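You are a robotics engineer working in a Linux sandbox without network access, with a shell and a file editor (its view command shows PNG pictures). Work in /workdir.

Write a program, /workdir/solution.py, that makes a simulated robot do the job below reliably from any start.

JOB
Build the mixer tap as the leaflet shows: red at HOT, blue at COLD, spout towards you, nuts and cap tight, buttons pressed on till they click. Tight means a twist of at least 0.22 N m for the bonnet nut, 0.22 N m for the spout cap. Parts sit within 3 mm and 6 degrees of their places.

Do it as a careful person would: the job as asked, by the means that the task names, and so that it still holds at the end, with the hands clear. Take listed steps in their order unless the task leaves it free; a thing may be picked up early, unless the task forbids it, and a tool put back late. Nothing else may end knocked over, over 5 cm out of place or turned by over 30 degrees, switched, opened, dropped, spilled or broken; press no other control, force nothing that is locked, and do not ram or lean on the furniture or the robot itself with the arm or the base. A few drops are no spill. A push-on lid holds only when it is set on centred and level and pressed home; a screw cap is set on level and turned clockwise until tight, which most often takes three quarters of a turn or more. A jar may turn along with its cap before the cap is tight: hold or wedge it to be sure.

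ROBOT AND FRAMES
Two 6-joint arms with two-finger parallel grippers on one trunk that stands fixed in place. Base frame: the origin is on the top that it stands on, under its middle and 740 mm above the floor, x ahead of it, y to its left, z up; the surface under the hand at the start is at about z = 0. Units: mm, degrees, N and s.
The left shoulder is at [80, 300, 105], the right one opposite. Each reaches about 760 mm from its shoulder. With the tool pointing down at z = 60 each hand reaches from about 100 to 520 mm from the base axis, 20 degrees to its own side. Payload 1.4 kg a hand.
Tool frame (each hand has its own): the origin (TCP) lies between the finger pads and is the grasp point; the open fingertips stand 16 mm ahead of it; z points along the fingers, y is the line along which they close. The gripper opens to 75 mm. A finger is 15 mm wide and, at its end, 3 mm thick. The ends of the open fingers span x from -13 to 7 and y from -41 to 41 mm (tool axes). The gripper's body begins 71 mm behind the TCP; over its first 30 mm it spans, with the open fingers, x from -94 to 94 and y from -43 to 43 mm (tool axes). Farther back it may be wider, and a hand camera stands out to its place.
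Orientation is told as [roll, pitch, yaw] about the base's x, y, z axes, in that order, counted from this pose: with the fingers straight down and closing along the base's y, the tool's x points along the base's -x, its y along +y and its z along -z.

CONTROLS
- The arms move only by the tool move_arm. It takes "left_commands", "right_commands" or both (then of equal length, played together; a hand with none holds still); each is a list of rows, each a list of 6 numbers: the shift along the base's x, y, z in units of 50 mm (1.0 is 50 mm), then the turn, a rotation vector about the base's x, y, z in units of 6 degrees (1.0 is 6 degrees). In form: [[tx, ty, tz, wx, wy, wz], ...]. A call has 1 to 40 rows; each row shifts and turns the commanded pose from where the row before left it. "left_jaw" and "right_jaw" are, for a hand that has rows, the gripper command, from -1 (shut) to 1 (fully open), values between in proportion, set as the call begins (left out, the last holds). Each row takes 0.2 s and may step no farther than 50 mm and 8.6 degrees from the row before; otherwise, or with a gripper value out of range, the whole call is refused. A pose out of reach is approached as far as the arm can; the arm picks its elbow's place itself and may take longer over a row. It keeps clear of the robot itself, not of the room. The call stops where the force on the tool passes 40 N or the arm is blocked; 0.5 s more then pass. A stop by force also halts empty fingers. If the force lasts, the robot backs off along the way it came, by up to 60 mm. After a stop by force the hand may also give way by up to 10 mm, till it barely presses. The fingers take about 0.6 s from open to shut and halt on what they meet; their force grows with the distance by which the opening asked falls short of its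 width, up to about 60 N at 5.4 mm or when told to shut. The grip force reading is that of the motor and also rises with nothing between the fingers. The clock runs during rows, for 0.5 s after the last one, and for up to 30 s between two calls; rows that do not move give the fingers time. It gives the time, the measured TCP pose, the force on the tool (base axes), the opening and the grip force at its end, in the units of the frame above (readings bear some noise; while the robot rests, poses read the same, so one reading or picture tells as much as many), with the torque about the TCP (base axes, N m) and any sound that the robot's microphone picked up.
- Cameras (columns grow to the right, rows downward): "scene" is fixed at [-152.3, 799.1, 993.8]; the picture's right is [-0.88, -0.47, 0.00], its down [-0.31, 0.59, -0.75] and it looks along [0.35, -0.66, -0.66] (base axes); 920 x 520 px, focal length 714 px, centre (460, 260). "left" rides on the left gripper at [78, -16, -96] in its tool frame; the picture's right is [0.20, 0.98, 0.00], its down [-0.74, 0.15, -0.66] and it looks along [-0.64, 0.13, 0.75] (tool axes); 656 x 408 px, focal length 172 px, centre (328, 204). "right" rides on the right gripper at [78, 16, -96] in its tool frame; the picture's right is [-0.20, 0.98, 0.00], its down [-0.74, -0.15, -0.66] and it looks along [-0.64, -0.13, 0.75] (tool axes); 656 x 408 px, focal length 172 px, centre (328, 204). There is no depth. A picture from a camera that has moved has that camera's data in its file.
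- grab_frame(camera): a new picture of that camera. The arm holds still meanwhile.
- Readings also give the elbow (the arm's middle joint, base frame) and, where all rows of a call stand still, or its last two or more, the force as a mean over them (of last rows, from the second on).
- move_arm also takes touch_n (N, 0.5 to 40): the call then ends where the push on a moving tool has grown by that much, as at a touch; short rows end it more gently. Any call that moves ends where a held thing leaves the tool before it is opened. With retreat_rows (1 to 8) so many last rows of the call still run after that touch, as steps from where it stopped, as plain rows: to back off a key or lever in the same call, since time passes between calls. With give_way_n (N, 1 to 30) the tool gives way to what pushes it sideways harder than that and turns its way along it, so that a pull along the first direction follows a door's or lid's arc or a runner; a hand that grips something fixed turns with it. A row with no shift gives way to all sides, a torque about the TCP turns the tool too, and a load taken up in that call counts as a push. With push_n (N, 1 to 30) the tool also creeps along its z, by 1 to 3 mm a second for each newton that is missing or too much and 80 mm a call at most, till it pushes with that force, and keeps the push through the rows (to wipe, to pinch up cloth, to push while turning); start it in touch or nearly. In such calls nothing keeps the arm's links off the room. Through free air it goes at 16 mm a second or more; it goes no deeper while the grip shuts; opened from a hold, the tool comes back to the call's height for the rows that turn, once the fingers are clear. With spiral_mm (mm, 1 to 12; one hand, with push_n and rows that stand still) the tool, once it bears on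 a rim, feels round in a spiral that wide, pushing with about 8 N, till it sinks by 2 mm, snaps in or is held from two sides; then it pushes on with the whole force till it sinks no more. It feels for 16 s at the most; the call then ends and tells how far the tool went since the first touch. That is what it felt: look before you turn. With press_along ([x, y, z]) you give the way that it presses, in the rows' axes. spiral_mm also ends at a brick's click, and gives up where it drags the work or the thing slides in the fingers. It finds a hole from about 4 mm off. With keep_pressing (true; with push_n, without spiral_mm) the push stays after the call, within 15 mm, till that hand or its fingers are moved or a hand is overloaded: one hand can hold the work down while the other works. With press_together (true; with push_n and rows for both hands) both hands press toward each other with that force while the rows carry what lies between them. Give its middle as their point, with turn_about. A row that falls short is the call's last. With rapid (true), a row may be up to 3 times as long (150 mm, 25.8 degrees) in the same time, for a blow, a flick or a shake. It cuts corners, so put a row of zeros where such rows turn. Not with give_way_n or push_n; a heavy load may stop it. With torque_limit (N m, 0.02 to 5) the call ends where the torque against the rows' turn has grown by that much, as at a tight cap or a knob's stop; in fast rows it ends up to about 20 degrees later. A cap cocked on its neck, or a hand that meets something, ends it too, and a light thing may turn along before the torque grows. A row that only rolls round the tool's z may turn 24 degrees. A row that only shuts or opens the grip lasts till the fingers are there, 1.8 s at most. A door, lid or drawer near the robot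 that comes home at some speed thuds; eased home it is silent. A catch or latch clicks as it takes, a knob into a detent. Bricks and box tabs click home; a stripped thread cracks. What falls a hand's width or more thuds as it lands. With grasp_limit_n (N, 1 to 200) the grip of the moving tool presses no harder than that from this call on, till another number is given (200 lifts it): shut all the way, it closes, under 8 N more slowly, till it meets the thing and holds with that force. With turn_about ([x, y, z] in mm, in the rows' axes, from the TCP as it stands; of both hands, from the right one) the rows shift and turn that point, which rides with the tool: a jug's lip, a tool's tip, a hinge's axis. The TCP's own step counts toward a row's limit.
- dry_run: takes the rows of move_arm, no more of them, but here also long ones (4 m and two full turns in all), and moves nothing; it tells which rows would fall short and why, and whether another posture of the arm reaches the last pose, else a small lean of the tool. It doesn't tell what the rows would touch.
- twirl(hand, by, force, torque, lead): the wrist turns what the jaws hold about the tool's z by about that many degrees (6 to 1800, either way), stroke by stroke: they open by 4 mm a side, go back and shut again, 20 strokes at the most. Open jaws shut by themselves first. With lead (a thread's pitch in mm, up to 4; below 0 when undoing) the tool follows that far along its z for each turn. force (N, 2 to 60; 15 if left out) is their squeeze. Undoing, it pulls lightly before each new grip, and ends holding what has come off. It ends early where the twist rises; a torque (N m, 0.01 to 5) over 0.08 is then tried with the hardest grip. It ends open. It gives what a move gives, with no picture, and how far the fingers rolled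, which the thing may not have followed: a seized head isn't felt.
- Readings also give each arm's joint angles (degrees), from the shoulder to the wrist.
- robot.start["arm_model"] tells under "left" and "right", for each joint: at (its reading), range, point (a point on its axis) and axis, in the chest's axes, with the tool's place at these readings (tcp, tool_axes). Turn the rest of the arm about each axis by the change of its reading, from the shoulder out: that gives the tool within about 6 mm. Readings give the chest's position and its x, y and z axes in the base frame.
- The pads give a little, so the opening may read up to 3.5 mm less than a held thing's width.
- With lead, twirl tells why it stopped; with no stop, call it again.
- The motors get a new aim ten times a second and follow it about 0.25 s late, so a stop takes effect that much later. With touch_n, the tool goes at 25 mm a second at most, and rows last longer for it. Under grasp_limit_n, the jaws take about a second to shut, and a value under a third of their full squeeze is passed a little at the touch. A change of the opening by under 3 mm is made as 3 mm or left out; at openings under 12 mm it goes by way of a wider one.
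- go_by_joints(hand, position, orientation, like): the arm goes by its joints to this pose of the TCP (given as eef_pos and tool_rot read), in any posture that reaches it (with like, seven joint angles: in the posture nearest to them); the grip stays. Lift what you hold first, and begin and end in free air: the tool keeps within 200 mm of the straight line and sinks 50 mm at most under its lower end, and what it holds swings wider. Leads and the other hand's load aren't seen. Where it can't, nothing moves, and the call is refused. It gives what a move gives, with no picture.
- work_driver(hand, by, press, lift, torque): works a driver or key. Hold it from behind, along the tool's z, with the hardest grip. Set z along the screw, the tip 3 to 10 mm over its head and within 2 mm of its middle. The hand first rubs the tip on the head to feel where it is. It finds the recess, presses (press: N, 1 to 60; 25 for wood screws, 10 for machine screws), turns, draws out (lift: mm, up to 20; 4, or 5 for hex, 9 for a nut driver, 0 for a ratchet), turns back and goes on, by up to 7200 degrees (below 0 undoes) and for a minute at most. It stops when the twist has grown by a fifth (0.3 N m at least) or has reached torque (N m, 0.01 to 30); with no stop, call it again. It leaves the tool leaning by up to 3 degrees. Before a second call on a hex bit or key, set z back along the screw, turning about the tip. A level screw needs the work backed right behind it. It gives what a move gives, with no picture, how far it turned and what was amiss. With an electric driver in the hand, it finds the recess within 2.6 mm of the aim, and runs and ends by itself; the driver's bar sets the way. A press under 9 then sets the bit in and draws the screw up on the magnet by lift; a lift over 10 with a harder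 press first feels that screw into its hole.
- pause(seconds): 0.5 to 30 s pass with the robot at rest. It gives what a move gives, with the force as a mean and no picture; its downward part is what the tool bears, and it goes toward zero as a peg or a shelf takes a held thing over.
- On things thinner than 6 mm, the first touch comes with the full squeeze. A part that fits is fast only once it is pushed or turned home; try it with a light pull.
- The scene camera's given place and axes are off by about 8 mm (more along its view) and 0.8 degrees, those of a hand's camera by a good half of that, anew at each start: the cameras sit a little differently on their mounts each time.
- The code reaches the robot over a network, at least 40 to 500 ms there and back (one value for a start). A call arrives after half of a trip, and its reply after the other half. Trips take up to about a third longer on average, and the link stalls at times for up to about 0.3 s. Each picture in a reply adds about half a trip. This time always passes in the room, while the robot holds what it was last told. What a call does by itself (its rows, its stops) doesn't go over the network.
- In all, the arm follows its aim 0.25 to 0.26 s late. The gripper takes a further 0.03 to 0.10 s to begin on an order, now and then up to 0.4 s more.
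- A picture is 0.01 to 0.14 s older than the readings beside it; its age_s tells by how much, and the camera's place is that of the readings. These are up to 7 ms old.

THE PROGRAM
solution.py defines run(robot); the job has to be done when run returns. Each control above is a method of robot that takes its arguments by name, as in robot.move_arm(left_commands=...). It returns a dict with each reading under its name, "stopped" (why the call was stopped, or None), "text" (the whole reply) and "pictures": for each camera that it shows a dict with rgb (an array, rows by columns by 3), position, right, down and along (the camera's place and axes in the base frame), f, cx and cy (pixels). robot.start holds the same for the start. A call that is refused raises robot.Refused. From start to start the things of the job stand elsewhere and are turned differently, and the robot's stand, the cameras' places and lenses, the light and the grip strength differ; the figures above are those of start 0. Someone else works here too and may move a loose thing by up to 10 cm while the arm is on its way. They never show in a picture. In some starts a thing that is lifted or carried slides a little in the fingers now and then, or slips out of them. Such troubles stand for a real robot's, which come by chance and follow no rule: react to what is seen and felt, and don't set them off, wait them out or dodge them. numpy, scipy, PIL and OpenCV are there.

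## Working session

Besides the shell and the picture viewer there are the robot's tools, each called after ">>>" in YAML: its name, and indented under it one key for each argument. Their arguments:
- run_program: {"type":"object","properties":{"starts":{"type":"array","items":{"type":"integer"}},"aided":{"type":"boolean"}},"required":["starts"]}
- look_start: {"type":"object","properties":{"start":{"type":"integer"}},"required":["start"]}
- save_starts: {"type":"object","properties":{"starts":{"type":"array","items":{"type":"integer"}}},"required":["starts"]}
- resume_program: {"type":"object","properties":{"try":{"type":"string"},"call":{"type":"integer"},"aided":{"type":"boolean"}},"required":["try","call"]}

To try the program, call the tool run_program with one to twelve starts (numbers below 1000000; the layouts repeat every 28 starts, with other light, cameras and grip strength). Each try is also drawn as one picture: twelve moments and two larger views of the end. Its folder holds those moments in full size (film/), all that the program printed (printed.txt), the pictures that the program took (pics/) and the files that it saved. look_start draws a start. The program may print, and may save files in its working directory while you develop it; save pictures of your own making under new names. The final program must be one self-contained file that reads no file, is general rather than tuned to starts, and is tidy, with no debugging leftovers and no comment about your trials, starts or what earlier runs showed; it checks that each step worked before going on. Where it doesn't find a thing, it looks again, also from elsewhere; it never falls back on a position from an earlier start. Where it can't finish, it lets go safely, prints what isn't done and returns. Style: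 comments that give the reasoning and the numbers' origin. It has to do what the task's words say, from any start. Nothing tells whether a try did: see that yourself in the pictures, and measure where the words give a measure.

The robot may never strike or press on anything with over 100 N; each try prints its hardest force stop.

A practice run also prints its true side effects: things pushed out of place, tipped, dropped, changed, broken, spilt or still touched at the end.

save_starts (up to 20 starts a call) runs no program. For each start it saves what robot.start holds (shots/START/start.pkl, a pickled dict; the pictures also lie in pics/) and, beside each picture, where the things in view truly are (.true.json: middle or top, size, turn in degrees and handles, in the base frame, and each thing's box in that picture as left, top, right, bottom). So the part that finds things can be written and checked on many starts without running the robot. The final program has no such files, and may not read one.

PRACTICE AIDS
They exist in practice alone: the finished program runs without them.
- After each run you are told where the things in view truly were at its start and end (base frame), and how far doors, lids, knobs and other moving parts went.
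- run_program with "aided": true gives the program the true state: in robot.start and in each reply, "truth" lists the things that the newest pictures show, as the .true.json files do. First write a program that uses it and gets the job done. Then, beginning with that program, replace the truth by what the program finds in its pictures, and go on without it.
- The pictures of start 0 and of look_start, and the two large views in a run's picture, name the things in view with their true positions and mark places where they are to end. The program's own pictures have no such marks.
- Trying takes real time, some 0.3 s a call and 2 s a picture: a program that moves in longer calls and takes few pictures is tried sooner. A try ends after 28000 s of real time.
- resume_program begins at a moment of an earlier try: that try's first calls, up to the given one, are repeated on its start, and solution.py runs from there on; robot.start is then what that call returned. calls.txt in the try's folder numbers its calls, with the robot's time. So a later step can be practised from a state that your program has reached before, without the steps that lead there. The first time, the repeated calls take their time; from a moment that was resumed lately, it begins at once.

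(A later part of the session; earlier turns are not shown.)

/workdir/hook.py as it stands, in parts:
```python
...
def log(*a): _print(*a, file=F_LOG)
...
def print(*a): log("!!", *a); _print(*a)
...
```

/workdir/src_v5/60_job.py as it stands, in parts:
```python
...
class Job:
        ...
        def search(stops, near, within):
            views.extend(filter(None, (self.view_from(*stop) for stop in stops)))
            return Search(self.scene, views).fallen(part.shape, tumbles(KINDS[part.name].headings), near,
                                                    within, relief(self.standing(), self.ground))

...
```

```bash
cd /workdir && cat > /tmp/t.py <<'E'
import re,glob,numpy as np
for f in sorted(glob.glob('runs/01[4-9]_start*/log.txt')):
    last=None; out=[]
    for l in open(f):
        m=re.search(r'LOOK (\d+) (\S+) (.*?) sup (\S+) at .*inhand \[(.*?)\] (\S+)',l)
        if not m: continue
        v=np.r_[np.array(m.group(5).split(),float),float(m.group(6))]
        s=float(m.group(4)) if m.group(4)!='None' else -1
        if m.group(2).endswith('/take'): last=(v,s); first=True; continue
        if last is None: continue
        d=v-last[0]; d[3]=(d[3]+180)%360-180
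        if first and (np.linalg.norm(d[:3])>2.5 or abs(d[3])>6 or s<0.5*last[1]): out.append(f"{m.group(1)} {m.group(3)} {d[[0,2,3]].round().astype(int)} {last[1]}>{s}")
        first=False
    if out: print(f[5:17],' | '.join(out))
E
python3 /tmp/t.py; python3 cr.py 019_start118 200 "tap knob:32:184,185,186,187,188,195,196,197,198,199,206,207,208,213,214,215"
```

```text
014_start37/ 19 base plate [0 4 3] 0.88>0.77
014_start38/ 195 diverter [ 0  2 -2] 0.74>0.68
014_start39/ 160 tap knob [-4 -3  1] 0.12>0.64
014_start44/ 62 cold cartridge [-2 -1  1] 0.76>0.9
017_start45/ 231 spout [-2  2  4] 0.71>0.61
017_start49/ 289 diverter [-3 -1  0] 0.24>0.62
018_start56/ 43 base plate [1 5 2] 0.85>0.85
019_start123 182 tap knob [0 0 0] 0.59>0.16
019_start124 68 cold cartridge [-2 -2  0] 0.72>0.82
```

```bash
cd /workdir && ls && wc -l src/*
```

```text
ba.pkl
ba.py
build.py
cam0.pkl
cam2.pkl
cr.py
dev.py
ed.py
ex1.py
ex2.py
ex3.py
ex4.py
ex5.py
ex6.py
ex_head.py
feas.py
fit2.py
frc.py
fs.py
full.py
hook.py
kin.py
lg.sh
mem.py
off1.py
off2.py
off3.py
off4.py
off5.py
off6.py
pics
pnp.py
resume.json
runs
shots
slides.py
smoke.py
solution.py
sp1.py
src
src_v1
src_v2
src_v3
src_v4
src_v5
st.py
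start0
t1.py
t10.py
t11.py
t12.py
t13.py
t14.py
t15.py
t16.py
t17.py
t18.py
t19.py
t2.py
t3.py
t4.py
t5.py
t6.py
t7.py
t8.py
t9.py
util.py
v
vis0.py
   124 src/10_base.py
   168 src/20_shapes.py
   124 src/25_parts.py
   427 src/30_vision.py
   275 src/35_find.py
    81 src/40_room.py
   243 src/50_arm.py
   750 src/60_job.py
  2192 total
```

```bash
cd /workdir && cat src/10_base.py src/20_shapes.py src/25_parts.py
```

```text
"""Builds the mixer tap of the leaflet."""
import re
from functools import cached_property, lru_cache, partial
from itertools import product
from typing import NamedTuple

import cv2
import numpy as np
from scipy.spatial import ConvexHull
from scipy.spatial.transform import Rotation

UP = np.array([0.0, 0.0, 1.0])
RAD = np.pi / 180
TOOL_DOWN = np.diag([-1.0, 1.0, -1.0])  # the tool's axes at roll = pitch = yaw = 0
JOINTS = [0, 1, 3, 4, 5, 6]             # the third of the seven listed joints never moves


class Trouble(Exception):
    """A step did not work; the message says what is amiss."""


def turn(degrees):
    """The matrix of a rotation vector given in degrees."""
    angle = np.linalg.norm(degrees)
    if angle < 1e-9:
        return np.eye(3)
    x, y, z = np.asarray(degrees) / angle
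    k = np.array([[0, -z, y], [z, 0, -x], [-y, x, 0]])
    return np.eye(3) + np.sin(angle * RAD) * k + (1 - np.cos(angle * RAD)) * k @ k


def turn_of(matrix):
    return Rotation.from_matrix(matrix).as_rotvec(degrees=True)


def unit(vector):
    return vector / (np.linalg.norm(vector) + 1e-9)


def distance(points, a, b):
    """The least distance of some points from the straight line between a and b."""
    shares = np.clip((points - a) @ (b - a) / ((b - a) @ (b - a)), 0, 1)
    return np.linalg.norm(points - a - shares[:, None] * (b - a), axis=1).min()


def aligning(a, b):
    """The least rotation that takes the direction a to the direction b."""
    axis = np.cross(a, b)
    size = np.linalg.norm(axis)
    angle = np.arctan2(size, np.dot(a, b)) / RAD
    return turn(axis / size * angle if size > 1e-9 else [angle, 0, 0])


def attitude(yaw, lean=0.0):
    """Tool axes: fingers down, leaning about their closing line (tips away from the camera)."""
    return turn(yaw * UP) @ turn([0, -lean, 0]) @ TOOL_DOWN


def heading(axes):
    """Yaw of a frame's y axis, which for the tool is its closing line."""
    return np.arctan2(-axes[0, 1], axes[1, 1]) / RAD


def slant(axes):
    """Degrees by which a frame's z axis is off the vertical."""
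    return np.arccos(np.clip(axes[2, 2], -1, 1)) / RAD


def upright(axes):
    return aligning(axes[:, 2], UP) @ axes


def wrapped(degrees):
    return (degrees + 180) % 360 - 180


def twists(axes, points):
    """6 x n: the motions (shift at the origin, spin) of one degree about each axis."""
    spin = np.asarray(axes) * RAD
    return np.hstack([np.cross(points, spin), spin]).T


def free_twists(point, axes=np.eye(3)):
    """6 x 6: shifts of 1 mm along the axes, then turns of one degree about them."""
    return np.hstack([np.vstack([axes, np.zeros((3, 3))]), twists(axes.T, point)])


class Chain:
    """The arm as its motors believe it to be (robot.start["arm_model"])."""

    def __init__(self, model, chest):
        self.home = np.array(model["at"])[JOINTS]
        self.limits = np.array(model["range"])[JOINTS]
        self.points = np.array(model["point"])[JOINTS] + chest
        axes = np.array(model["axis"])[JOINTS]
        self.axes = axes / np.linalg.norm(axes, axis=1)[:, None]
        self.tcp = np.array(model["tcp"]) + chest
        self.tool = Rotation.from_matrix(np.array(model["tool_axes"]).T).as_matrix()

    def forward(self, q):
        """TCP, tool axes, and each joint's axis and a point on it."""
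        spin, shift = np.eye(3), np.zeros(3)
        axes, points = np.empty((6, 3)), np.empty((6, 3))
        for i in range(6):
            axes[i], points[i] = spin @ self.axes[i], spin @ self.points[i] + shift
            spin = spin @ turn(self.axes[i] * (q[i] - self.home[i]))
            shift = points[i] - spin @ self.points[i]
        return spin @ self.tcp + shift, spin @ self.tool, axes, points

    def inverse(self, p, R, q):
        """Joint angles for a pose by damped Newton steps from q, and whether they reach it."""
        for _ in range(30):
            at, tool, axes, points = self.forward(q)
            error = np.r_[p - at, 3 * turn_of(R @ tool.T)]  # a degree weighs as 3 mm
            if np.linalg.norm(error) < 0.02:
                return q, True
            jacobian = np.vstack([np.cross(axes, at - points).T * RAD, 3 * axes.T])
            step = np.linalg.solve(jacobian.T @ jacobian + 0.003 * np.eye(6), jacobian.T @ error)
            q = q + step * min(1.0, 25 / np.abs(step).max())
        return q, False

    def margin(self, q):
        """Degrees to the nearest end stop."""
        return min((q - self.limits[:, 0]).min(), (self.limits[:, 1] - q).min())


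# ---------------------------------------------------------------------------- shapes

class Solid:
    """A convex lump that hides what lies behind it and stands in the hand's way."""

    def __init__(self, corners):
        self.corners = np.array(corners, float)
        self.hull = ConvexHull(self.corners)
        self.planes = np.unique(self.hull.equations.round(4), axis=0)
        self.middle = self.corners.mean(0)
        self.radius = np.linalg.norm(self.corners - self.middle, axis=1).max()

    def surface(self, step=7):
        """Points all over the lump, about so many mm apart."""
        points = []
        for triangle in self.corners[self.hull.simplices]:
            n = int(np.ptp(triangle, axis=0).max() / step * 1.5) + 1
            shares = [(i, j, n - i - j) for i in range(n + 1) for j in range(n + 1 - i)]
            points.append(np.array(shares) @ triangle / n)
        points = np.vstack(points)
        kept = np.unique(np.floor(points / step), axis=0, return_index=True)[1]
        return np.vstack([self.corners, points[kept]])

    def hides(self, points, eye, grow):
        """Which lines of sight pass through the lump when it is grown by so many mm each."""
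        rays, aim = eye - points, self.middle - eye
        miss = aim @ aim - (rays @ aim) ** 2 / (rays * rays).sum(1)
        near = np.flatnonzero(miss < (self.radius + 3) ** 2)
        hidden = np.zeros(len(points), bool)
        if len(near):
            normals = self.planes[:, :3].T
            slope = rays[near] @ normals + 1e-9
            cut = (grow[near, None] - self.planes[:, 3] - points[near] @ normals) / slope
            enter = np.where(slope < 0, cut, 0).max(1)
            hidden[near] = np.maximum(enter, 0) < np.where(slope > 0, cut, 1).min(1)
        return hidden


def circle(radius, z, x=0.0, y=0.0, count=16, arc=(0, 360)):
    angles = (arc[0] + (arc[1] - arc[0]) * (np.arange(count) + 0.5) / count) * RAD
    return np.c_[x + radius * np.cos(angles), y + radius * np.sin(angles), np.full(count, z)]


class Shape:
    """A thing's edges, solids and colours in its own frame, z up from its foot.

    Edges of one patch number lie close together, so that a small error of the camera's
    pose shifts them in the picture as one; patch -1 serves only for the last, fine fit."""

    def __init__(self):
        self.marks = np.zeros((0, 7))  # point, tangent and patch of each edge sample
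        self.rods, self.solids, self.skin = [], [], []

    def mark(self, points, tangents, patch):
        rows = np.c_[points, np.broadcast_to(tangents, points.shape), np.full(len(points), patch)]
        self.marks = np.vstack([self.marks, rows])
        return self

    def line(self, a, b, patch=-1, step=5):
        a, b = np.array(a, float), np.array(b, float)
        length = np.linalg.norm(b - a)
        shares = np.linspace(0, 1, max(3, round(length / step)) + 2)[1:-1, None]
        return self.mark(a + (b - a) * shares, (b - a) / length, patch)

    def rim(self, radius, z, x=0.0, y=0.0, patch=0, arc=(0, 360)):
        count = max(4, round((6 + 1.5 * round(radius)) * (arc[1] - arc[0]) / 360))
        points = circle(radius, z, x, y, count, arc)
        return self.mark(points, np.cross(UP, points - (x, y, z)) / radius, patch)

    def rod(self, a, b, radius, end_radius=None, patch=0, outline=True):
        """A cylinder or cone; where its outline lies depends on the eye."""
        a, b = np.array(a, float), np.array(b, float)
        end_radius = end_radius or radius
        if outline:
            self.rods.append((a, b, radius, end_radius, patch))
        ring = circle(1, 0) @ aligning(UP, b - a).T
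        return self.solid(np.vstack([a + radius * ring, b + end_radius * ring]))

    def drum(self, radius, foot, top, top_radius=None, x=0.0, y=0.0, patch=0, outline=True):
        return self.rod((x, y, foot), (x, y, top), radius, top_radius, patch, outline)

    def solid(self, corners):
        self.solids.append(Solid(corners))
        return self

    def box(self, xs, ys, zs):
        return self.solid([(x, y, z) for x in xs for y in ys for z in zs])

    def paint(self, colour, points, weight=1.0):
        """These points have that colour; with a weight below zero, they have not."""
        self.skin += [(colour, np.array(point, float), weight / len(points)) for point in points]
        return self

    @cached_property
    def flesh(self):
        """Its colours however it lies; a round thing has those of its top all the way down."""
        levels = (1, 0.65, 0.3) if self.size < 40 else (1,)
        return [(colour, point * (1, 1, level), weight / len(levels))
                for colour, point, weight in self.skin for level in levels]

    @cached_property
    def middle(self):
        return self.marks[:, :3].mean(0)

    @cached_property
    def size(self):
        return np.linalg.norm(self.marks[:, :3] - self.middle, axis=1).mean()

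    @cached_property
    def cloud(self):
        return np.vstack([solid.surface(7 if solid.radius < 80 else 12) for solid in self.solids])

    @cached_property
    def top(self):
        return self.cloud[:, 2].max()

    def lowest(self, R):
        return (self.cloud @ R[2]).min()

    def summit(self, p, R):
        """The height that it reaches round its own axis when it has the pose p, R."""
        return p[2] + (self.cloud[np.linalg.norm(self.cloud[:, :2], axis=1) < 35] @ R[2]).max()

    def edges(self, eye):
        """The edge samples as seen from a point of the thing's frame, hidden ones too."""
        found = [self.marks]
        for a, b, radius, end_radius, patch in self.rods:
            length = np.linalg.norm(b - a)
            axis = (b - a) / length
            level = (eye - a) @ axis
            out = eye - a - level * axis
            gap = np.linalg.norm(out) + 1e-6
            cos = np.clip((radius + (end_radius - radius) * level / length) / gap, -1, 1)
            shares = np.linspace(0, 1, max(2, round(length / 4)) + 2)[1:-1, None]
            for sin in np.sqrt(1 - cos * cos) * np.array([-1, 1]):
                side = (cos * out + sin * np.cross(axis, out)) / gap
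                along = b - a + (end_radius - radius) * side
                steady = np.r_[along / np.linalg.norm(along), patch]
                found.append(np.c_[a + radius * side + shares * along,
                                   np.tile(steady, (len(shares), 1))])
        return np.vstack(found)


@lru_cache(None)
def hand_shape(side, opening):
    """The gripper in its tool frame, measured in its own camera's pictures.

    Each finger is a wedge on a bar, with a straight side towards the camera. The two differ a
    little, and the left gripper is the mirror image of the right one."""
    shape = Shape()
    for sign, (back_low, back_high), shoulder in ((-1, (-11.6, -46.9), (5.1, 24.0, -67.0)),
                                                  (1, (-15.1, -39.4), (7.0, 25.1, -59.0))):
        def at(x, out, z):
            return x, side * sign * (opening / 2 + out), z
        ridge = [at(7.5, 1.4, 15), at(7.2, 6.7, -13.2), at(6.1, 23.0, -49.1), at(*shoulder)]
        for a, b in zip(ridge, ridge[1:]):
            shape.line(a, b, patch=0 if sign < 0 else 1, step=3)
        shape.line(at(5.7, 0.3, 15.5), at(5.7, 2.3, 15.5), patch=0 if sign < 0 else 1)
        shape.line(at(back_low, 0, 8), at(back_high, 0, -40), patch=0 if sign < 0 else 1)
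        back = [at(back_low, 0, 8), at(back_high, 0, -40), at(back_high, 8, -40)]
        tip = [at(x, out, 15.5) for x in (-7, 6.5) for out in (0, 2)]
        shape.solid(tip + back[:1] + ridge[:2] + [at(7, 0, -13), at(-27, 0, -13), at(-27, 4, -13)])
        shape.solid(ridge[1:] + back[1:] + [at(7, 0, -13), at(-27, 0, -13), at(-27, 4, -13),
                                            at(7, 0, -68), at(-70, 0, -68), at(-70, 20, -68)])
        shape.solid([at(x, out, z) for x in (-96, -50) for out in (0, 25) for z in (-54, -70)])
    return shape.box((-94, 8), (-46, 46), (-200, -69))


# The parts' dimensions were measured by fitting these edges to calibrated pictures.
BOARD, SIDE_TOP, MIDDLE_TOP, PITCH = F(30.6), F(74.1), F(108.9), 100.0


def strip(xs, ys, z, counts=(2, 6)):
    return [(x, y, z) for x in np.linspace(*xs, counts[0]) for y in np.linspace(*ys, counts[1])]


def body_shape():
    """The board with its three posts: HOT at +y, the front at -x."""
    shape, wide, long = Shape(), F(41.2), F(148.6)
    shape.box((-wide, wide), (-long, long), (0, BOARD))
    shape.line((wide, -long, BOARD), (wide, long, BOARD), step=10)
    shape.line((-wide, -long, 0), (-wide, long, 0), step=10)
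    outer = F(13.5)
    shape.rim(outer, MIDDLE_TOP).rim(F(7.7), MIDDLE_TOP).drum(F(13.1), BOARD, MIDDLE_TOP, patch=-1)
    near, far, inner, outer = F(-40.2), F(-29.2), F(69.9), F(130.4)
    for patch, sign, colour in ((1, 1, "red"), (4, -1, "blue")):
        y = sign * PITCH
        shape.rim(F(14.6), SIDE_TOP, 0, y, patch).rim(F(9.5), SIDE_TOP, 0, y, patch)
        shape.drum(F(14.1), BOARD, SIDE_TOP, y=y, patch=patch)
        label = [(near, sign * inner, BOARD), (far, sign * inner, BOARD),
                 (far, sign * outer, BOARD), (near, sign * outer, BOARD)]
        for a, b in zip(label, label[1:] + label[:1]):
            shape.line(a, b, patch + 1, step=4)
        shape.rim(F(4.4), BOARD, -31, sign * 139, patch + 1).rim(F(4.4), BOARD, 31, sign * 139, patch + 2)
        shape.line((-wide, sign * long, BOARD), (wide, sign * long, BOARD), patch + 2)
        shape.paint(colour, strip((-38, -32), (sign * 76, sign * 124), BOARD), 0.45)
    return shape.paint("teak", strip((-20, 30), (-55, 55), BOARD), 0.1)


def plate_shape(colour, half, top, rim, holes):
    """A strip with round ends and a hole for each post."""
    shape = Shape()
    for patch, y in enumerate((0, PITCH, -PITCH)):
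        shape.rim(holes[patch > 0], top, 0, y, patch)
    for patch, sign in ((1, 1), (2, -1)):
        shape.rim(rim, top, 0, sign * (half - rim), patch, arc=(90 - 90 * sign, 270 - 90 * sign))
        shape.line((sign * rim, -PITCH, top), (sign * rim, PITCH, top))
    shape.solid(np.vstack([circle(rim, z, 0, y) for z in (0, top) for y in (half - rim, rim - half)]))
    shape.paint(colour, [(0, y, top) for y in (0, PITCH, -PITCH)], -0.3)
    shape.paint(colour, strip((-35, 35), (-110, 110), top) + [(0, 138, top), (0, -138, top)], -0.7)
    return shape.paint(colour, strip((-21, 21), (-110, 110), top, (2, 12)))


def round_shape(colour, radius, top, rim, hole=None, mouth=None):
    """An upright cylinder whose top face has the radius rim, perhaps with a hole in it, which
    has the radius mouth underneath."""
    shape = Shape().rim(rim, top).drum(radius, 0, top - max(0, radius - rim), outline=top > 12)
    shape.rim(radius, 0)
    if hole:
        shape.rim(hole, top).rim(mouth or hole, 0)
    shape.paint(colour, circle(1, top, count=3), -0.3 if hole else 0.3)
    shape.paint(colour, circle(1.3 * radius + 3, top), -1)
    return shape.paint(colour, circle((rim + (hole or 0)) / 2, top, count=10))


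def cartridge_shape(colour):
    radius, shoulder = F(9.5), F(27.6)
    shape = Shape().drum(radius, 0, shoulder).rim(radius, 0).rim(F(9.3), shoulder)
    shape.drum(F(4.7), shoulder, 65).rim(F(5.0), F(65.1))
    return shape.paint(colour, circle(7, shoulder, count=10), 1.3).paint("brass", circle(2, 65), 0.3)


def button_shape(colour):
    """A chamfered cap."""
    radius, brim = F(10.0), F(9.0)
    shape = Shape().rim(radius, brim).rim(F(7.1), 12).rim(F(9.7), 0)
    shape.solid(np.vstack([circle(radius, 0), circle(radius, brim), circle(7.2, 12)]))
    return shape.paint(colour, circle(5, 12, count=10)).paint(colour, circle(15, 12), -1)


def cap_shape():
    """Chrome with a tall chamfer; its side mirrors the table and hardly shows."""
    radius, brim, rim, top = F(20.4), F(13.0), F(17.9), F(19.1)
    shape = Shape().rim(rim, top).rim(radius, brim).rim(radius, 0)
    shape.solid(np.vstack([circle(radius, 0), circle(radius, brim), circle(rim, top)]))
    return shape.paint("pale", circle(9, top, count=10), 1.3).paint("pale", circle(29, top), -1)


def spout_shape():
    """The hub stands at the origin; the tube runs along -x, where it is to point."""
    top, radius, tube, reach = F(32.6), F(20.4), F(8.9), F(-152.4)
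    shape = Shape().rim(radius, top).rim(F(14.2), top).drum(radius, 0, top).rim(F(20.0), 0).rim(F(14.2), 0)
    path = [(-22, 0, F(17.4)), (-70, 0, F(31.8)), (-120, 0, F(51.5)), (-145, 0, F(53.7))]
    for a, b, patch in zip(path, path[1:], (0, 1, 2)):
        shape.rod(a, b, tube, patch=patch)
    shape.drum(F(11.1), 28, 41, x=reach, patch=2).rim(F(11.3), F(39.7), x=reach, patch=2, arc=(80, 280))
    core = np.vstack([np.linspace(a, b, 3, endpoint=False) for a, b in zip(path, path[1:])])[1:]
    beside = [point + 22 * np.roll(side, 1) for point in core[1::3] for side in circle(1, 0, count=8)]
    shape.flesh = Shape().paint("pale", core, 0.7).paint("pale", beside, -0.5).paint(
        "pale", circle(15, top / 2, count=4), 0.3).skin
    shape.paint("pale", [(-50, 0, 33), (-95, 0, 48), (-125, 0, 60), (-140, 0, 60)], 0.4)
    shape.paint("teak", strip((-120, -35), (-20, 20), -2, (6, 2)), 0.4)  # its cradle
    shape.paint("pale", circle(4, top, count=4), -0.5)
    return shape.paint("pale", circle(17, top, count=8), 0.5)


SHAPES = {
    "body": body_shape(),
    "base plate": plate_shape("dark", F(127.6), 5, F(27.2), (F(14.0), F(15.1))),
    "deck cover": plate_shape("pale", F(128.6), 16, F(28.0), (F(14.1), F(15.0))),
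    "valve seat": round_shape("dark", F(9.2), 10, F(9.4), F(4.0)),
    "hot cartridge": cartridge_shape("red"),
    "cold cartridge": cartridge_shape("blue"),
    "bonnet nut": round_shape("brass", F(19.3), 14, F(18.5), F(5.8), F(14.8)),
    "bell cover": round_shape("pale", F(26.0), 33, F(21.1), F(7.4), F(23.0)),
    "tap knob": round_shape("white", F(20.7), 24, F(19.5), F(5.7)),
    "hot button": button_shape("red"),
    "cold button": button_shape("blue"),
    "diverter": round_shape("brass", F(7.5), 29, F(6.9)),
    "bearing ring": round_shape("dark", F(20.4), 8, F(20.6), F(14.0)),
    "spout": spout_shape(),
    "spout cap": cap_shape(),
}

# What some parts are laid out on, in the part's frame; it stays behind as an obstacle.
PROPS = {
    "base plate": Shape().box((-21, 21), (-58, 58), (-14, 0)),
    "spout": Shape().box((-172, 23), (-22, 22), (-8, 0)).box((-170, -136), (-19, 19), (0, 28)),
    **dict.fromkeys(("hot cartridge", "cold cartridge", "diverter"), Shape().drum(30, -6, 11)),
}
```

```bash
cd /workdir && cat src/30_vision.py
```

```text
# ---------------------------------------------------------------------------- seeing

def sample(image, uv):
    """Bilinear look-up at the pixel positions uv (two leading axes), zero outside."""
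    return cv2.remap(image, uv.astype(np.float32), None, cv2.INTER_LINEAR)


class Thing:
    """A shape with a pose: in the base frame or, while it is held, in its hand's tool frame."""

    def __init__(self, name, shape, p=None, R=np.eye(3)):
        self.name, self.shape, self.p, self.R, self.hand = name, shape, p, R, None
        self.slots = self.swell_slot = None  # where the scene keeps its uncertainty
        self.swell = 0.0       # share by which light and blur make it look larger than it is
        self.last_place = np.array([300.0, -100.0, 0.0])
        self.loose = True      # someone may move it, and it may slip
        self.sought = False    # whether it has been looked for since it was lost
        self.tried = []        # places and yaws at which a hand has had a go at it
        self.support = None    # share of its edges that the last picture showed, if in view
        self.firm = 1.0        # the same in the first picture since it last shifted in the hand

    def pose(self):
        if self.hand is None:
            return self.p, self.R
        return self.hand.p + self.hand.R @ self.p, self.hand.R @ self.R

    def middle(self):
        p, R = self.pose()
        return p + R @ self.shape.middle

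    def lose(self):
        self.last_place, self.p, self.hand = self.pose()[0], None, None
        self.loose, self.sought = True, False


class Model:
    """How far an arm's readings are from the truth; the pictures teach it."""
    OFFSET, SLACK, SAG = slice(0, 6), slice(6, 12), slice(12, 18)
    SHIFT, TILT, MOUNT = slice(18, 21), slice(21, 23), slice(23, 29)
    # Spreads in mm and degrees, from fitting camera poses to pictures of known things.
    # Slack is the part of a joint's error that changes from move to move.
    PLAY = np.array([0.1, 0.12, 0.12, 0.25, 0.25, 0.25])
    SPREAD = np.r_[1, 1, 1.5, 2.5, 2.5, 2.5, PLAY, 0, 1, 1, 2, 2, 0, 7, 5, 4, 0.7, 1.2,
                   4, 4, 4, 0.6, 0.6, 0.6]

    def __init__(self, scene, start, name):
        self.name, self.side = name, 1 if name == "right" else -1
        self.chain = Chain(start["arm_model"][name], np.array(start["chest position"]))
        self.errors, self.slots = np.zeros(len(self.SPREAD)), scene.reserve(self.SPREAD)
        self.fingers = scene.add(name + " fingers", hand_shape(self.side, 75), swell=0)
        self.fingers.p, self.fingers.hand, self.fingers.loose = np.zeros(3), self, False
        # The position readings have a bias that the cameras' places have not.
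        self.bias = np.zeros(3)
        self.note(start)
        picture, (p, R) = start["pictures"][name], self.read
        self.lens = np.array([78.3, 16.3 * self.side, -96]), R.T @ camera_axes(picture)
        self.bias = np.array(picture["position"]) - R @ self.lens[0] - p
        self.note(start)
        self.last_seen = self.q
        scene.hands.append(self)

    def note(self, reply):
        """Takes over a reply's readings."""
        angles = Rotation.from_euler("xyz", reply[self.name + "_tool_rot"], degrees=True)
        self.read = np.array(reply[self.name + "_eef_pos"]) + self.bias, angles.as_matrix() @ TOOL_DOWN
        listed = np.array(reply[self.name + "_joint angles"])[JOINTS]
        self.q = self.chain.inverse(*self.read, listed)[0]
        self.opening = reply[self.name + "_gripper_width"]
        self.finger_force = reply[self.name + "_finger_force"]
        self.force = np.array(reply[self.name + "_contact_force"])
        self.locate()

    def bent(self, q):
        """What to add to the joint readings q, and the levers of the hand's weight."""
        p, R, axes, points = self.chain.forward(q)
        levers = (np.cross(UP, p - 110 * R[:, 2] - points) * axes).sum(1) / 300
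        e = self.errors
        return e[self.OFFSET] + e[self.SLACK] + e[self.SAG] * levers, levers

    def stand(self):
        """The turn and shift that take the arm's own frame to the world."""
        tilt, foot = turn(np.r_[self.errors[self.TILT], 0]), self.chain.points[0]
        return tilt, foot - tilt @ foot + self.errors[self.SHIFT]

    def locate(self):
        """Works out the tool's true pose, and the motion that each error gives it."""
        bend, levers = self.bent(self.q)
        p, R, axes, points = self.chain.forward(self.q + bend)
        tilt, shift = self.stand()
        self.p, self.R = tilt @ p + shift, tilt @ R
        joints = twists(axes, points + shift)
        self.motions = np.hstack([joints, joints, joints * levers,
                                  free_twists(self.chain.points[0])[:, :5], np.zeros((6, 6))])

    def camera(self):
        mount = self.errors[self.MOUNT]
        return self.p + self.R @ (self.lens[0] + mount[:3]), self.R @ turn(mount[3:]) @ self.lens[1]


def camera_axes(picture):
    rough = np.array([picture["right"], picture["down"], picture["along"]]).T
    return Rotation.from_matrix(rough).as_matrix()


class View:
    """A hand camera's picture, prepared for finding edges."""

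    def __init__(self, hand, picture):
        self.hand, self.rgb, self.focal = hand, picture["rgb"], picture["f"]
        self.centre = np.array([picture["cx"], picture["cy"]]) - 0.5
        R = camera_axes(picture) @ hand.lens[1].T
        self.tcp = np.array(picture["position"]) - R @ hand.lens[0]
        self.q = hand.chain.inverse(self.tcp, R, hand.q)[0]
        self.opening, self.tint = hand.opening, None
        # Brightness and two colour differences, scaled to a common exposure.
        rgb = cv2.GaussianBlur(self.rgb.astype(np.float32), (0, 0), 0.7)
        rgb *= 150 / np.percentile(rgb[::4, ::4].mean(2), 80)
        image = cv2.transform(rgb, np.array([[1 / 3] * 3, [1.5, -1.5, 0], [0, 1.5, -1.5]]))
        # The edges' direction as a doubled angle, so that dark-to-light equals light-to-dark;
        # slopes well over 5 grey levels a pixel, twice the wood's grain, all count alike.
        smooth = cv2.GaussianBlur(image, (0, 0), 0.6)
        gx, gy = cv2.Sobel(smooth, -1, 1, 0) / 8, cv2.Sobel(smooth, -1, 0, 1) / 8
        xx, yy, xy = (gx * gx).sum(2), (gy * gy).sum(2), (gx * gy).sum(2)
        grain = np.dstack([xx - yy, 2 * xy]) / (xx + yy + 25)[..., None]
        # Whole numbers take half the memory.
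        self.image, self.grain = (16 * image).astype(np.int16), (1000 * grain).astype(np.int16)

    def project(self, points):
        local = (points - self.eye) @ self.axes
        return local[..., :2] / np.maximum(local[..., 2:], 1) * self.focal + self.centre

    def normals(self, points, tangents):
        """Where edge samples fall in the picture, and the edges' normals there."""
        uv = self.project(points)
        along = self.project(points + 0.2 * tangents) - uv
        along /= np.linalg.norm(along, axis=-1, keepdims=True) + 1e-9
        return uv, along[..., ::-1] * (1, -1)

    def pulls(self, points, normals):
        """n x 6: pixels that points move along the normals for a motion (shift, spin)."""
        local = (points - self.eye) @ self.axes
        outward = (normals * local[:, :2]).sum(1) / local[:, 2]
        pull = np.c_[normals, -outward] * (self.focal / local[:, 2:]) @ self.axes.T
        return np.hstack([pull, np.cross(points, pull)])

    def inside(self, points, border=4):
        uv = self.project(points)
        ahead = (points - self.eye) @ self.axes[:, 2] > 25
        return ahead & (np.abs(uv - self.centre) < self.centre - border).all(-1)

    def mask(self, things):
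        """Notes which pixels are clear of these things, with a margin."""
        covered = np.zeros(self.rgb.shape[:2], np.uint8)
        for thing in things:
            p, R = thing.pose()
            for solid in thing.shape.solids:
                uv = np.clip(self.project(solid.corners @ R.T + p), -5000, 5000)
                cv2.fillConvexPoly(covered, cv2.convexHull(uv.round().astype(np.int32)), 1)
        self.clear = 1 - cv2.dilate(covered, np.ones((7, 7)))

    def agreement(self, uv, normals):
        """From -1 to 1: how well the picture has edges with these normals at uv."""
        grain = sample(self.grain, uv) / np.float32(1000)
        return (grain[..., 0] * (normals[..., 0] ** 2 - normals[..., 1] ** 2)
                + grain[..., 1] * 2 * normals[..., 0] * normals[..., 1])

    def nearest_edges(self, uv, normals, reach):
        """Pixels along each normal to the nearest clear edge, and a trust in it from 0 to 1."""
        steps = np.arange(-reach - 1.5, reach + 1.6, 0.5)
        profile = sample(self.image, uv[:, None] + steps[:, None] * normals[:, None]) / 16
        slope = np.linalg.norm(profile[:, 2:] - profile[:, :-2], axis=2)
        slope, steps = (slope[:, :-2] + 2 * slope[:, 1:-1] + slope[:, 2:]) / 4, steps[3:-3]
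        before, here, after = slope[:, :-2], slope[:, 1:-1], slope[:, 2:]
        merit = ((here >= before) & (here > after)) * np.minimum(here, 15)
        merit = merit * np.exp(-0.5 * (steps / (0.6 * reach)) ** 2)
        best = np.arange(len(uv)), merit.argmax(1)
        a, b, c = before[best], here[best], after[best]
        fine = np.clip(0.5 * (a - c) / np.minimum(a - 2 * b + c, -1e-6), -0.5, 0.5)
        return steps[best[1]] + 0.5 * fine, (merit[best] > 0) * np.clip((b - 2) / 5, 0, 1)


class Scene:
    """All poses and both arms' errors, with their joint uncertainty: a Kalman filter.

    Each picture is explained by the edges of the things that are known. That finds the
    camera, and so the fingers, among the things to some tenths of a millimetre, where the
    readings alone are off by a centimetre."""
    SLIDE = (1.5, 0.1, 2, 0.2, 3, 0.2)  # a held part can shift and turn only along the pads

    def __init__(self):
        self.cov = np.zeros((0, 0))
        self.things, self.hands, self.props = [], [], []

    def reserve(self, spread):
        first = len(self.cov)
        self.cov = np.pad(self.cov, (0, len(spread)))
        slots = slice(first, len(self.cov))
        self.loosen(slots, spread)
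        return slots

    def loosen(self, slots, spread):
        self.cov[slots, slots] += np.diag(np.square(spread, dtype=float))

    def add(self, name, shape, swell=0.5):
        """A thing whose place isn't known yet; its edges may seem so many mm too far out."""
        thing = Thing(name, shape)
        thing.slots = self.reserve(np.zeros(6))
        thing.swell_slot = self.reserve([swell / shape.size]).start
        self.things.append(thing)
        return thing

    def put(self, thing, p, R, spread, hand=None):
        """Gives a thing a fresh pose; the spread is in mm along, then degrees about, the axes."""
        thing.p, thing.R, thing.hand = np.array(p, float), R, hand
        self.cov[thing.slots], self.cov[:, thing.slots] = 0, 0
        self.loosen(thing.slots, spread)

    def hand_over(self, thing, p, R, hand):
        """Gives a thing to a hand, at a pose in its tool frame."""
        self.put(thing, p, R, (1, 0.4, 0.6, 0.5, 1.5, 0.7), hand)
        self.doubt_size(thing)
        thing.firm = 0

    def doubt_size(self, thing):
        """Before another background its edges seem to lie otherwise; that is not to pass for depth."""
        self.cov[thing.swell_slot, thing.swell_slot] += (0.4 / thing.shape.size) ** 2

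    def pin(self, thing):
        """Lets a fixed thing define the frame from now on."""
        rows = self.cov[thing.slots]
        self.cov -= rows.T @ np.linalg.solve(rows[:, thing.slots] + 1e-6 * np.eye(6), rows)

    def known(self):
        return [thing for thing in self.things if thing.p is not None]

    def apply(self, step):
        for hand in self.hands:
            hand.errors += step[hand.slots]
            hand.locate()
        for thing in self.known():
            thing.p = thing.p + step[thing.slots][:3]
            thing.R = turn(step[thing.slots][3:]) @ thing.R
            thing.swell += step[thing.swell_slot]

    def motions(self, thing, view):
        """6 x state: how each unknown moves the thing against the camera."""
        motions, hand = np.zeros((6, len(self.cov))), view.hand
        motions[:, thing.slots] = free_twists(thing.pose()[0], hand.R if thing.hand else np.eye(3))
        motions[:3, thing.swell_slot] = view.eye - thing.middle()  # larger looks like nearer
        if thing.hand is None:
            motions[:, hand.slots] = -hand.motions
        motions[:, hand.slots][:, hand.MOUNT] = -free_twists(view.eye, hand.R)
        return motions

    def hidden(self, points, view, things, owners=None):
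        hidden = ~view.inside(points)
        for number, thing in enumerate(things + self.props):
            p, R = thing.pose()
            local, eye = (points - p) @ R, (view.eye - p) @ R
            # Edges lie on solids, so these shrink a little; but keep clear of the fingers' outline.
            grow = np.full(len(points), 0.5 if thing is view.hand.fingers else -0.6)
            if owners is not None:
                grow[owners == number] = -0.6
            for solid in thing.shape.solids:
                hidden |= solid.hides(local, eye, grow)
        return hidden

    def in_sight(self, view):
        """The edge samples that the camera should see, by thing, in the thing's frame."""
        things = [t for t in self.known() if t.hand in (None, view.hand)]
        marks, points = [], []
        for thing in things:
            p, R = thing.pose()
            marks.append(thing.shape.edges((view.eye - p) @ R))
            points.append(marks[-1][:, :3] @ R.T + p)
        owners = np.concatenate([np.full(len(m), k) for k, m in enumerate(marks)])
        shown = ~self.hidden(np.vstack(points), view, things, owners)
        sight = {thing: marks[k][shown[owners == k]] for k, thing in enumerate(things)}
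        if view.opening < 30 or any(t.hand and t.loose for t in things):
            del sight[view.hand.fingers]  # they cover each other, and bend on what they hold
        return {thing: marks for thing, marks in sight.items() if len(marks) >= 6}

    @staticmethod
    def drawn(thing, marks, view):
        p, R = thing.pose()
        points = marks[:, :3] @ R.T + p + thing.swell * (view.eye - thing.middle())
        return (points, *view.normals(points, marks[:, 3:6] @ R.T))

    def support(self, thing, marks, view):
        """The share of a thing's edge samples that have an edge of the picture under them."""
        _, uv, normals = self.drawn(thing, marks, view)
        off, trust = view.nearest_edges(uv, normals, 1.5)
        along = view.agreement(uv[None], normals[None])[0]
        return np.mean((np.abs(off) < 0.9) & (trust > 0.3) & (along > 0.1))

    def swing(self, thing, view):
        """Turns a thing that swivels about its own axis to where its edges are met best."""
        marks = view.sight[thing]

        def fit(R):
            uv, normals = view.normals(marks[:, :3] @ R.T + thing.p, marks[:, 3:6] @ R.T)
            return view.agreement(uv[None], normals[None]).mean()

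        thing.R = max((turn(angle * UP) @ thing.R for angle in np.arange(-25, 25, 0.4)), key=fit)
        thing.support = self.support(thing, marks, view)

    def patches(self, view, sight):
        """For each patch: its thing, its shift by the unknowns, and the shifts that match it."""
        found = []
        for thing, marks in sight.items():
            points, uv, normals = self.drawn(thing, marks, view)
            motions = self.motions(thing, view)
            for patch in np.unique(marks[marks[:, 6] >= 0, 6]):
                mine = marks[:, 6] == patch
                if mine.sum() < 6:
                    continue
                middle = points[mine].mean(0)
                shift = view.pulls(np.array([middle, middle]), np.eye(2)) @ motions
                reach = int(np.clip(3.5 * np.sqrt(np.trace(shift @ self.cov @ shift.T)), 4, 36))
                steps = np.arange(-reach, reach + 1.0)
                grid = np.stack(np.meshgrid(steps, steps), -1).reshape(-1, 2)
                score = view.agreement(grid[:, None] + uv[mine], normals[mine]).mean(1)
                square = score.reshape(len(steps), -1)
                peaks = np.flatnonzero(square == cv2.dilate(square, np.ones((5, 5))))
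                peaks = peaks[np.argsort(-score[peaks])[:10]]
                # Samples closer than 4 pixels repeat each other; clutter alone scores about 0.25.
                count = min(mine.sum() * view.focal / np.linalg.norm(middle - view.eye), mine.sum(), 40)
                spread = 0.6 * np.linalg.inv(normals[mine].T @ normals[mine] / mine.sum() + 0.005 * np.eye(2))
                found.append((thing, shift, grid[peaks], (score[peaks] - 0.25) * count, spread))
        return sorted(found, key=lambda patch: -patch[3][0])

    def match(self, view, sight):
        """The correction that best explains where the patches are, and the things it shows.

        A beam search: each patch that is matched narrows where the others may be."""
        patches = self.patches(view, sight)
        if not patches:
            return np.zeros(len(self.cov)), set()
        shifts = np.vstack([patch[1] for patch in patches])
        joint = shifts @ self.cov @ shifts.T
        for k, patch in enumerate(patches):
            joint[2 * k:2 * k + 2, 2 * k:2 * k + 2] += patch[4]
        beam = [(0.0, np.zeros(len(joint)), joint, {})]
        for k, (_, _, peaks, worth, spread) in enumerate(patches):
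            pair, grown = slice(2 * k, 2 * k + 2), list(beam)
            for score, mean, cov, picks in beam:
                inverse, off = np.linalg.inv(cov[pair, pair]), peaks - mean[pair]
                gain = (worth - 0.5 * ((off @ inverse) * off).sum(1)
                        + 0.5 * np.log(np.linalg.det(inverse @ spread)))
                lever = cov[:, pair] @ inverse
                for j in np.flatnonzero(gain > (-4 if len(picks) < 2 else 0))[:4]:
                    grown.append((score + gain[j], mean + lever @ off[j], cov - lever @ cov[pair],
                                  {**picks, k: peaks[j]}))
            beam = sorted(grown, key=lambda guess: -guess[0])[:16]
        picks = beam[0][3]
        if not picks:
            return np.zeros(len(self.cov)), set()
        rows = np.array([(2 * k, 2 * k + 1) for k in picks]).ravel()
        weights = np.linalg.solve(joint[np.ix_(rows, rows)], np.concatenate(list(picks.values())))
        return self.cov @ shifts[rows].T @ weights, {patches[k][0] for k in picks}

    def evidence(self, view, sight, reach):
        """Information matrix and vector that the edges give on the unknowns."""
        matrix, vector = np.zeros_like(self.cov), np.zeros(len(self.cov))
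        for thing, marks in sight.items():
            points, uv, normals = self.drawn(thing, marks, view)
            off, trust = view.nearest_edges(uv, normals, reach)
            pulls = view.pulls(points, normals)
            weight = trust / (1 + (off / (0.3 * reach)) ** 2) / 0.5 ** 2  # half a pixel a sample
            own, pull = (pulls.T * weight) @ pulls, (pulls.T * weight) @ off
            # Light and blur move all of a thing's edges alike, however many samples there are:
            # by about 0.2 pixels across the view, and in depth as if it were that much larger.
            middle = points.mean(0)
            depth = np.linalg.norm(middle - view.eye)
            size = np.linalg.norm(points - middle, axis=1).mean()
            blur = 0.2 * depth / view.focal
            common = free_twists(middle, aligning(UP, middle - view.eye)) * blur
            common *= np.r_[1, 1, max(1, depth / size / 2), np.full(3, 1 / size / RAD)]
            damp = np.linalg.inv(np.eye(6) + own @ common @ common.T)
            motions = self.motions(thing, view)
            matrix += motions.T @ damp @ own @ motions
            vector += motions.T @ damp @ pull
        return matrix, vector

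    def absorb(self, view):
        """Fits the scene to a picture and notes how well each thing in view showed."""
        hand = view.hand
        kept = np.exp(-np.abs(view.q - hand.last_seen).sum() / 40)  # slack changes as joints turn
        slack = np.arange(len(self.cov))[hand.slots][hand.SLACK]
        hand.errors[hand.SLACK] *= kept
        self.cov[slack] *= kept
        self.cov[:, slack] *= kept
        self.cov[slack, slack] += hand.PLAY ** 2 * (1.2 - kept ** 2)
        hand.q = hand.last_seen = view.q
        hand.fingers.shape = hand_shape(hand.side, round(view.opening, 1))

        def shift(step):
            self.apply(step)
            view.eye, view.axes = hand.camera()

        shift(np.zeros(len(self.cov)))
        sight = self.in_sight(view)
        slid = [thing for thing, marks in sight.items() if thing.hand and thing.loose
                and self.support(thing, marks, view) < 0.8 * thing.firm]
        for thing in slid:
            self.loosen(thing.slots, self.SLIDE)
            self.doubt_size(thing)
        total, matched = self.match(view, sight)
        shift(total)
        view.sight = self.in_sight(view)
        used = {thing: marks for thing, marks in view.sight.items() if thing in matched}
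        for reach in (3, 2.5, 2, 2, 1.5, 1.5):
            matrix, vector = self.evidence(view, used, reach)
            gain = self.cov @ np.linalg.inv(np.eye(len(total)) + matrix @ self.cov)
            step = gain @ (vector + matrix @ total) - total
            shift(step)
            total = total + step
        self.cov = (gain + gain.T) / 2
        view.mask([thing for thing in self.known() if thing.hand is hand])
        for thing in self.things:
            thing.support = None
        for thing, marks in view.sight.items():
            thing.support = self.support(thing, marks, view)
        for thing in slid:
            thing.firm = max(thing.support or 0, 0.5)
```

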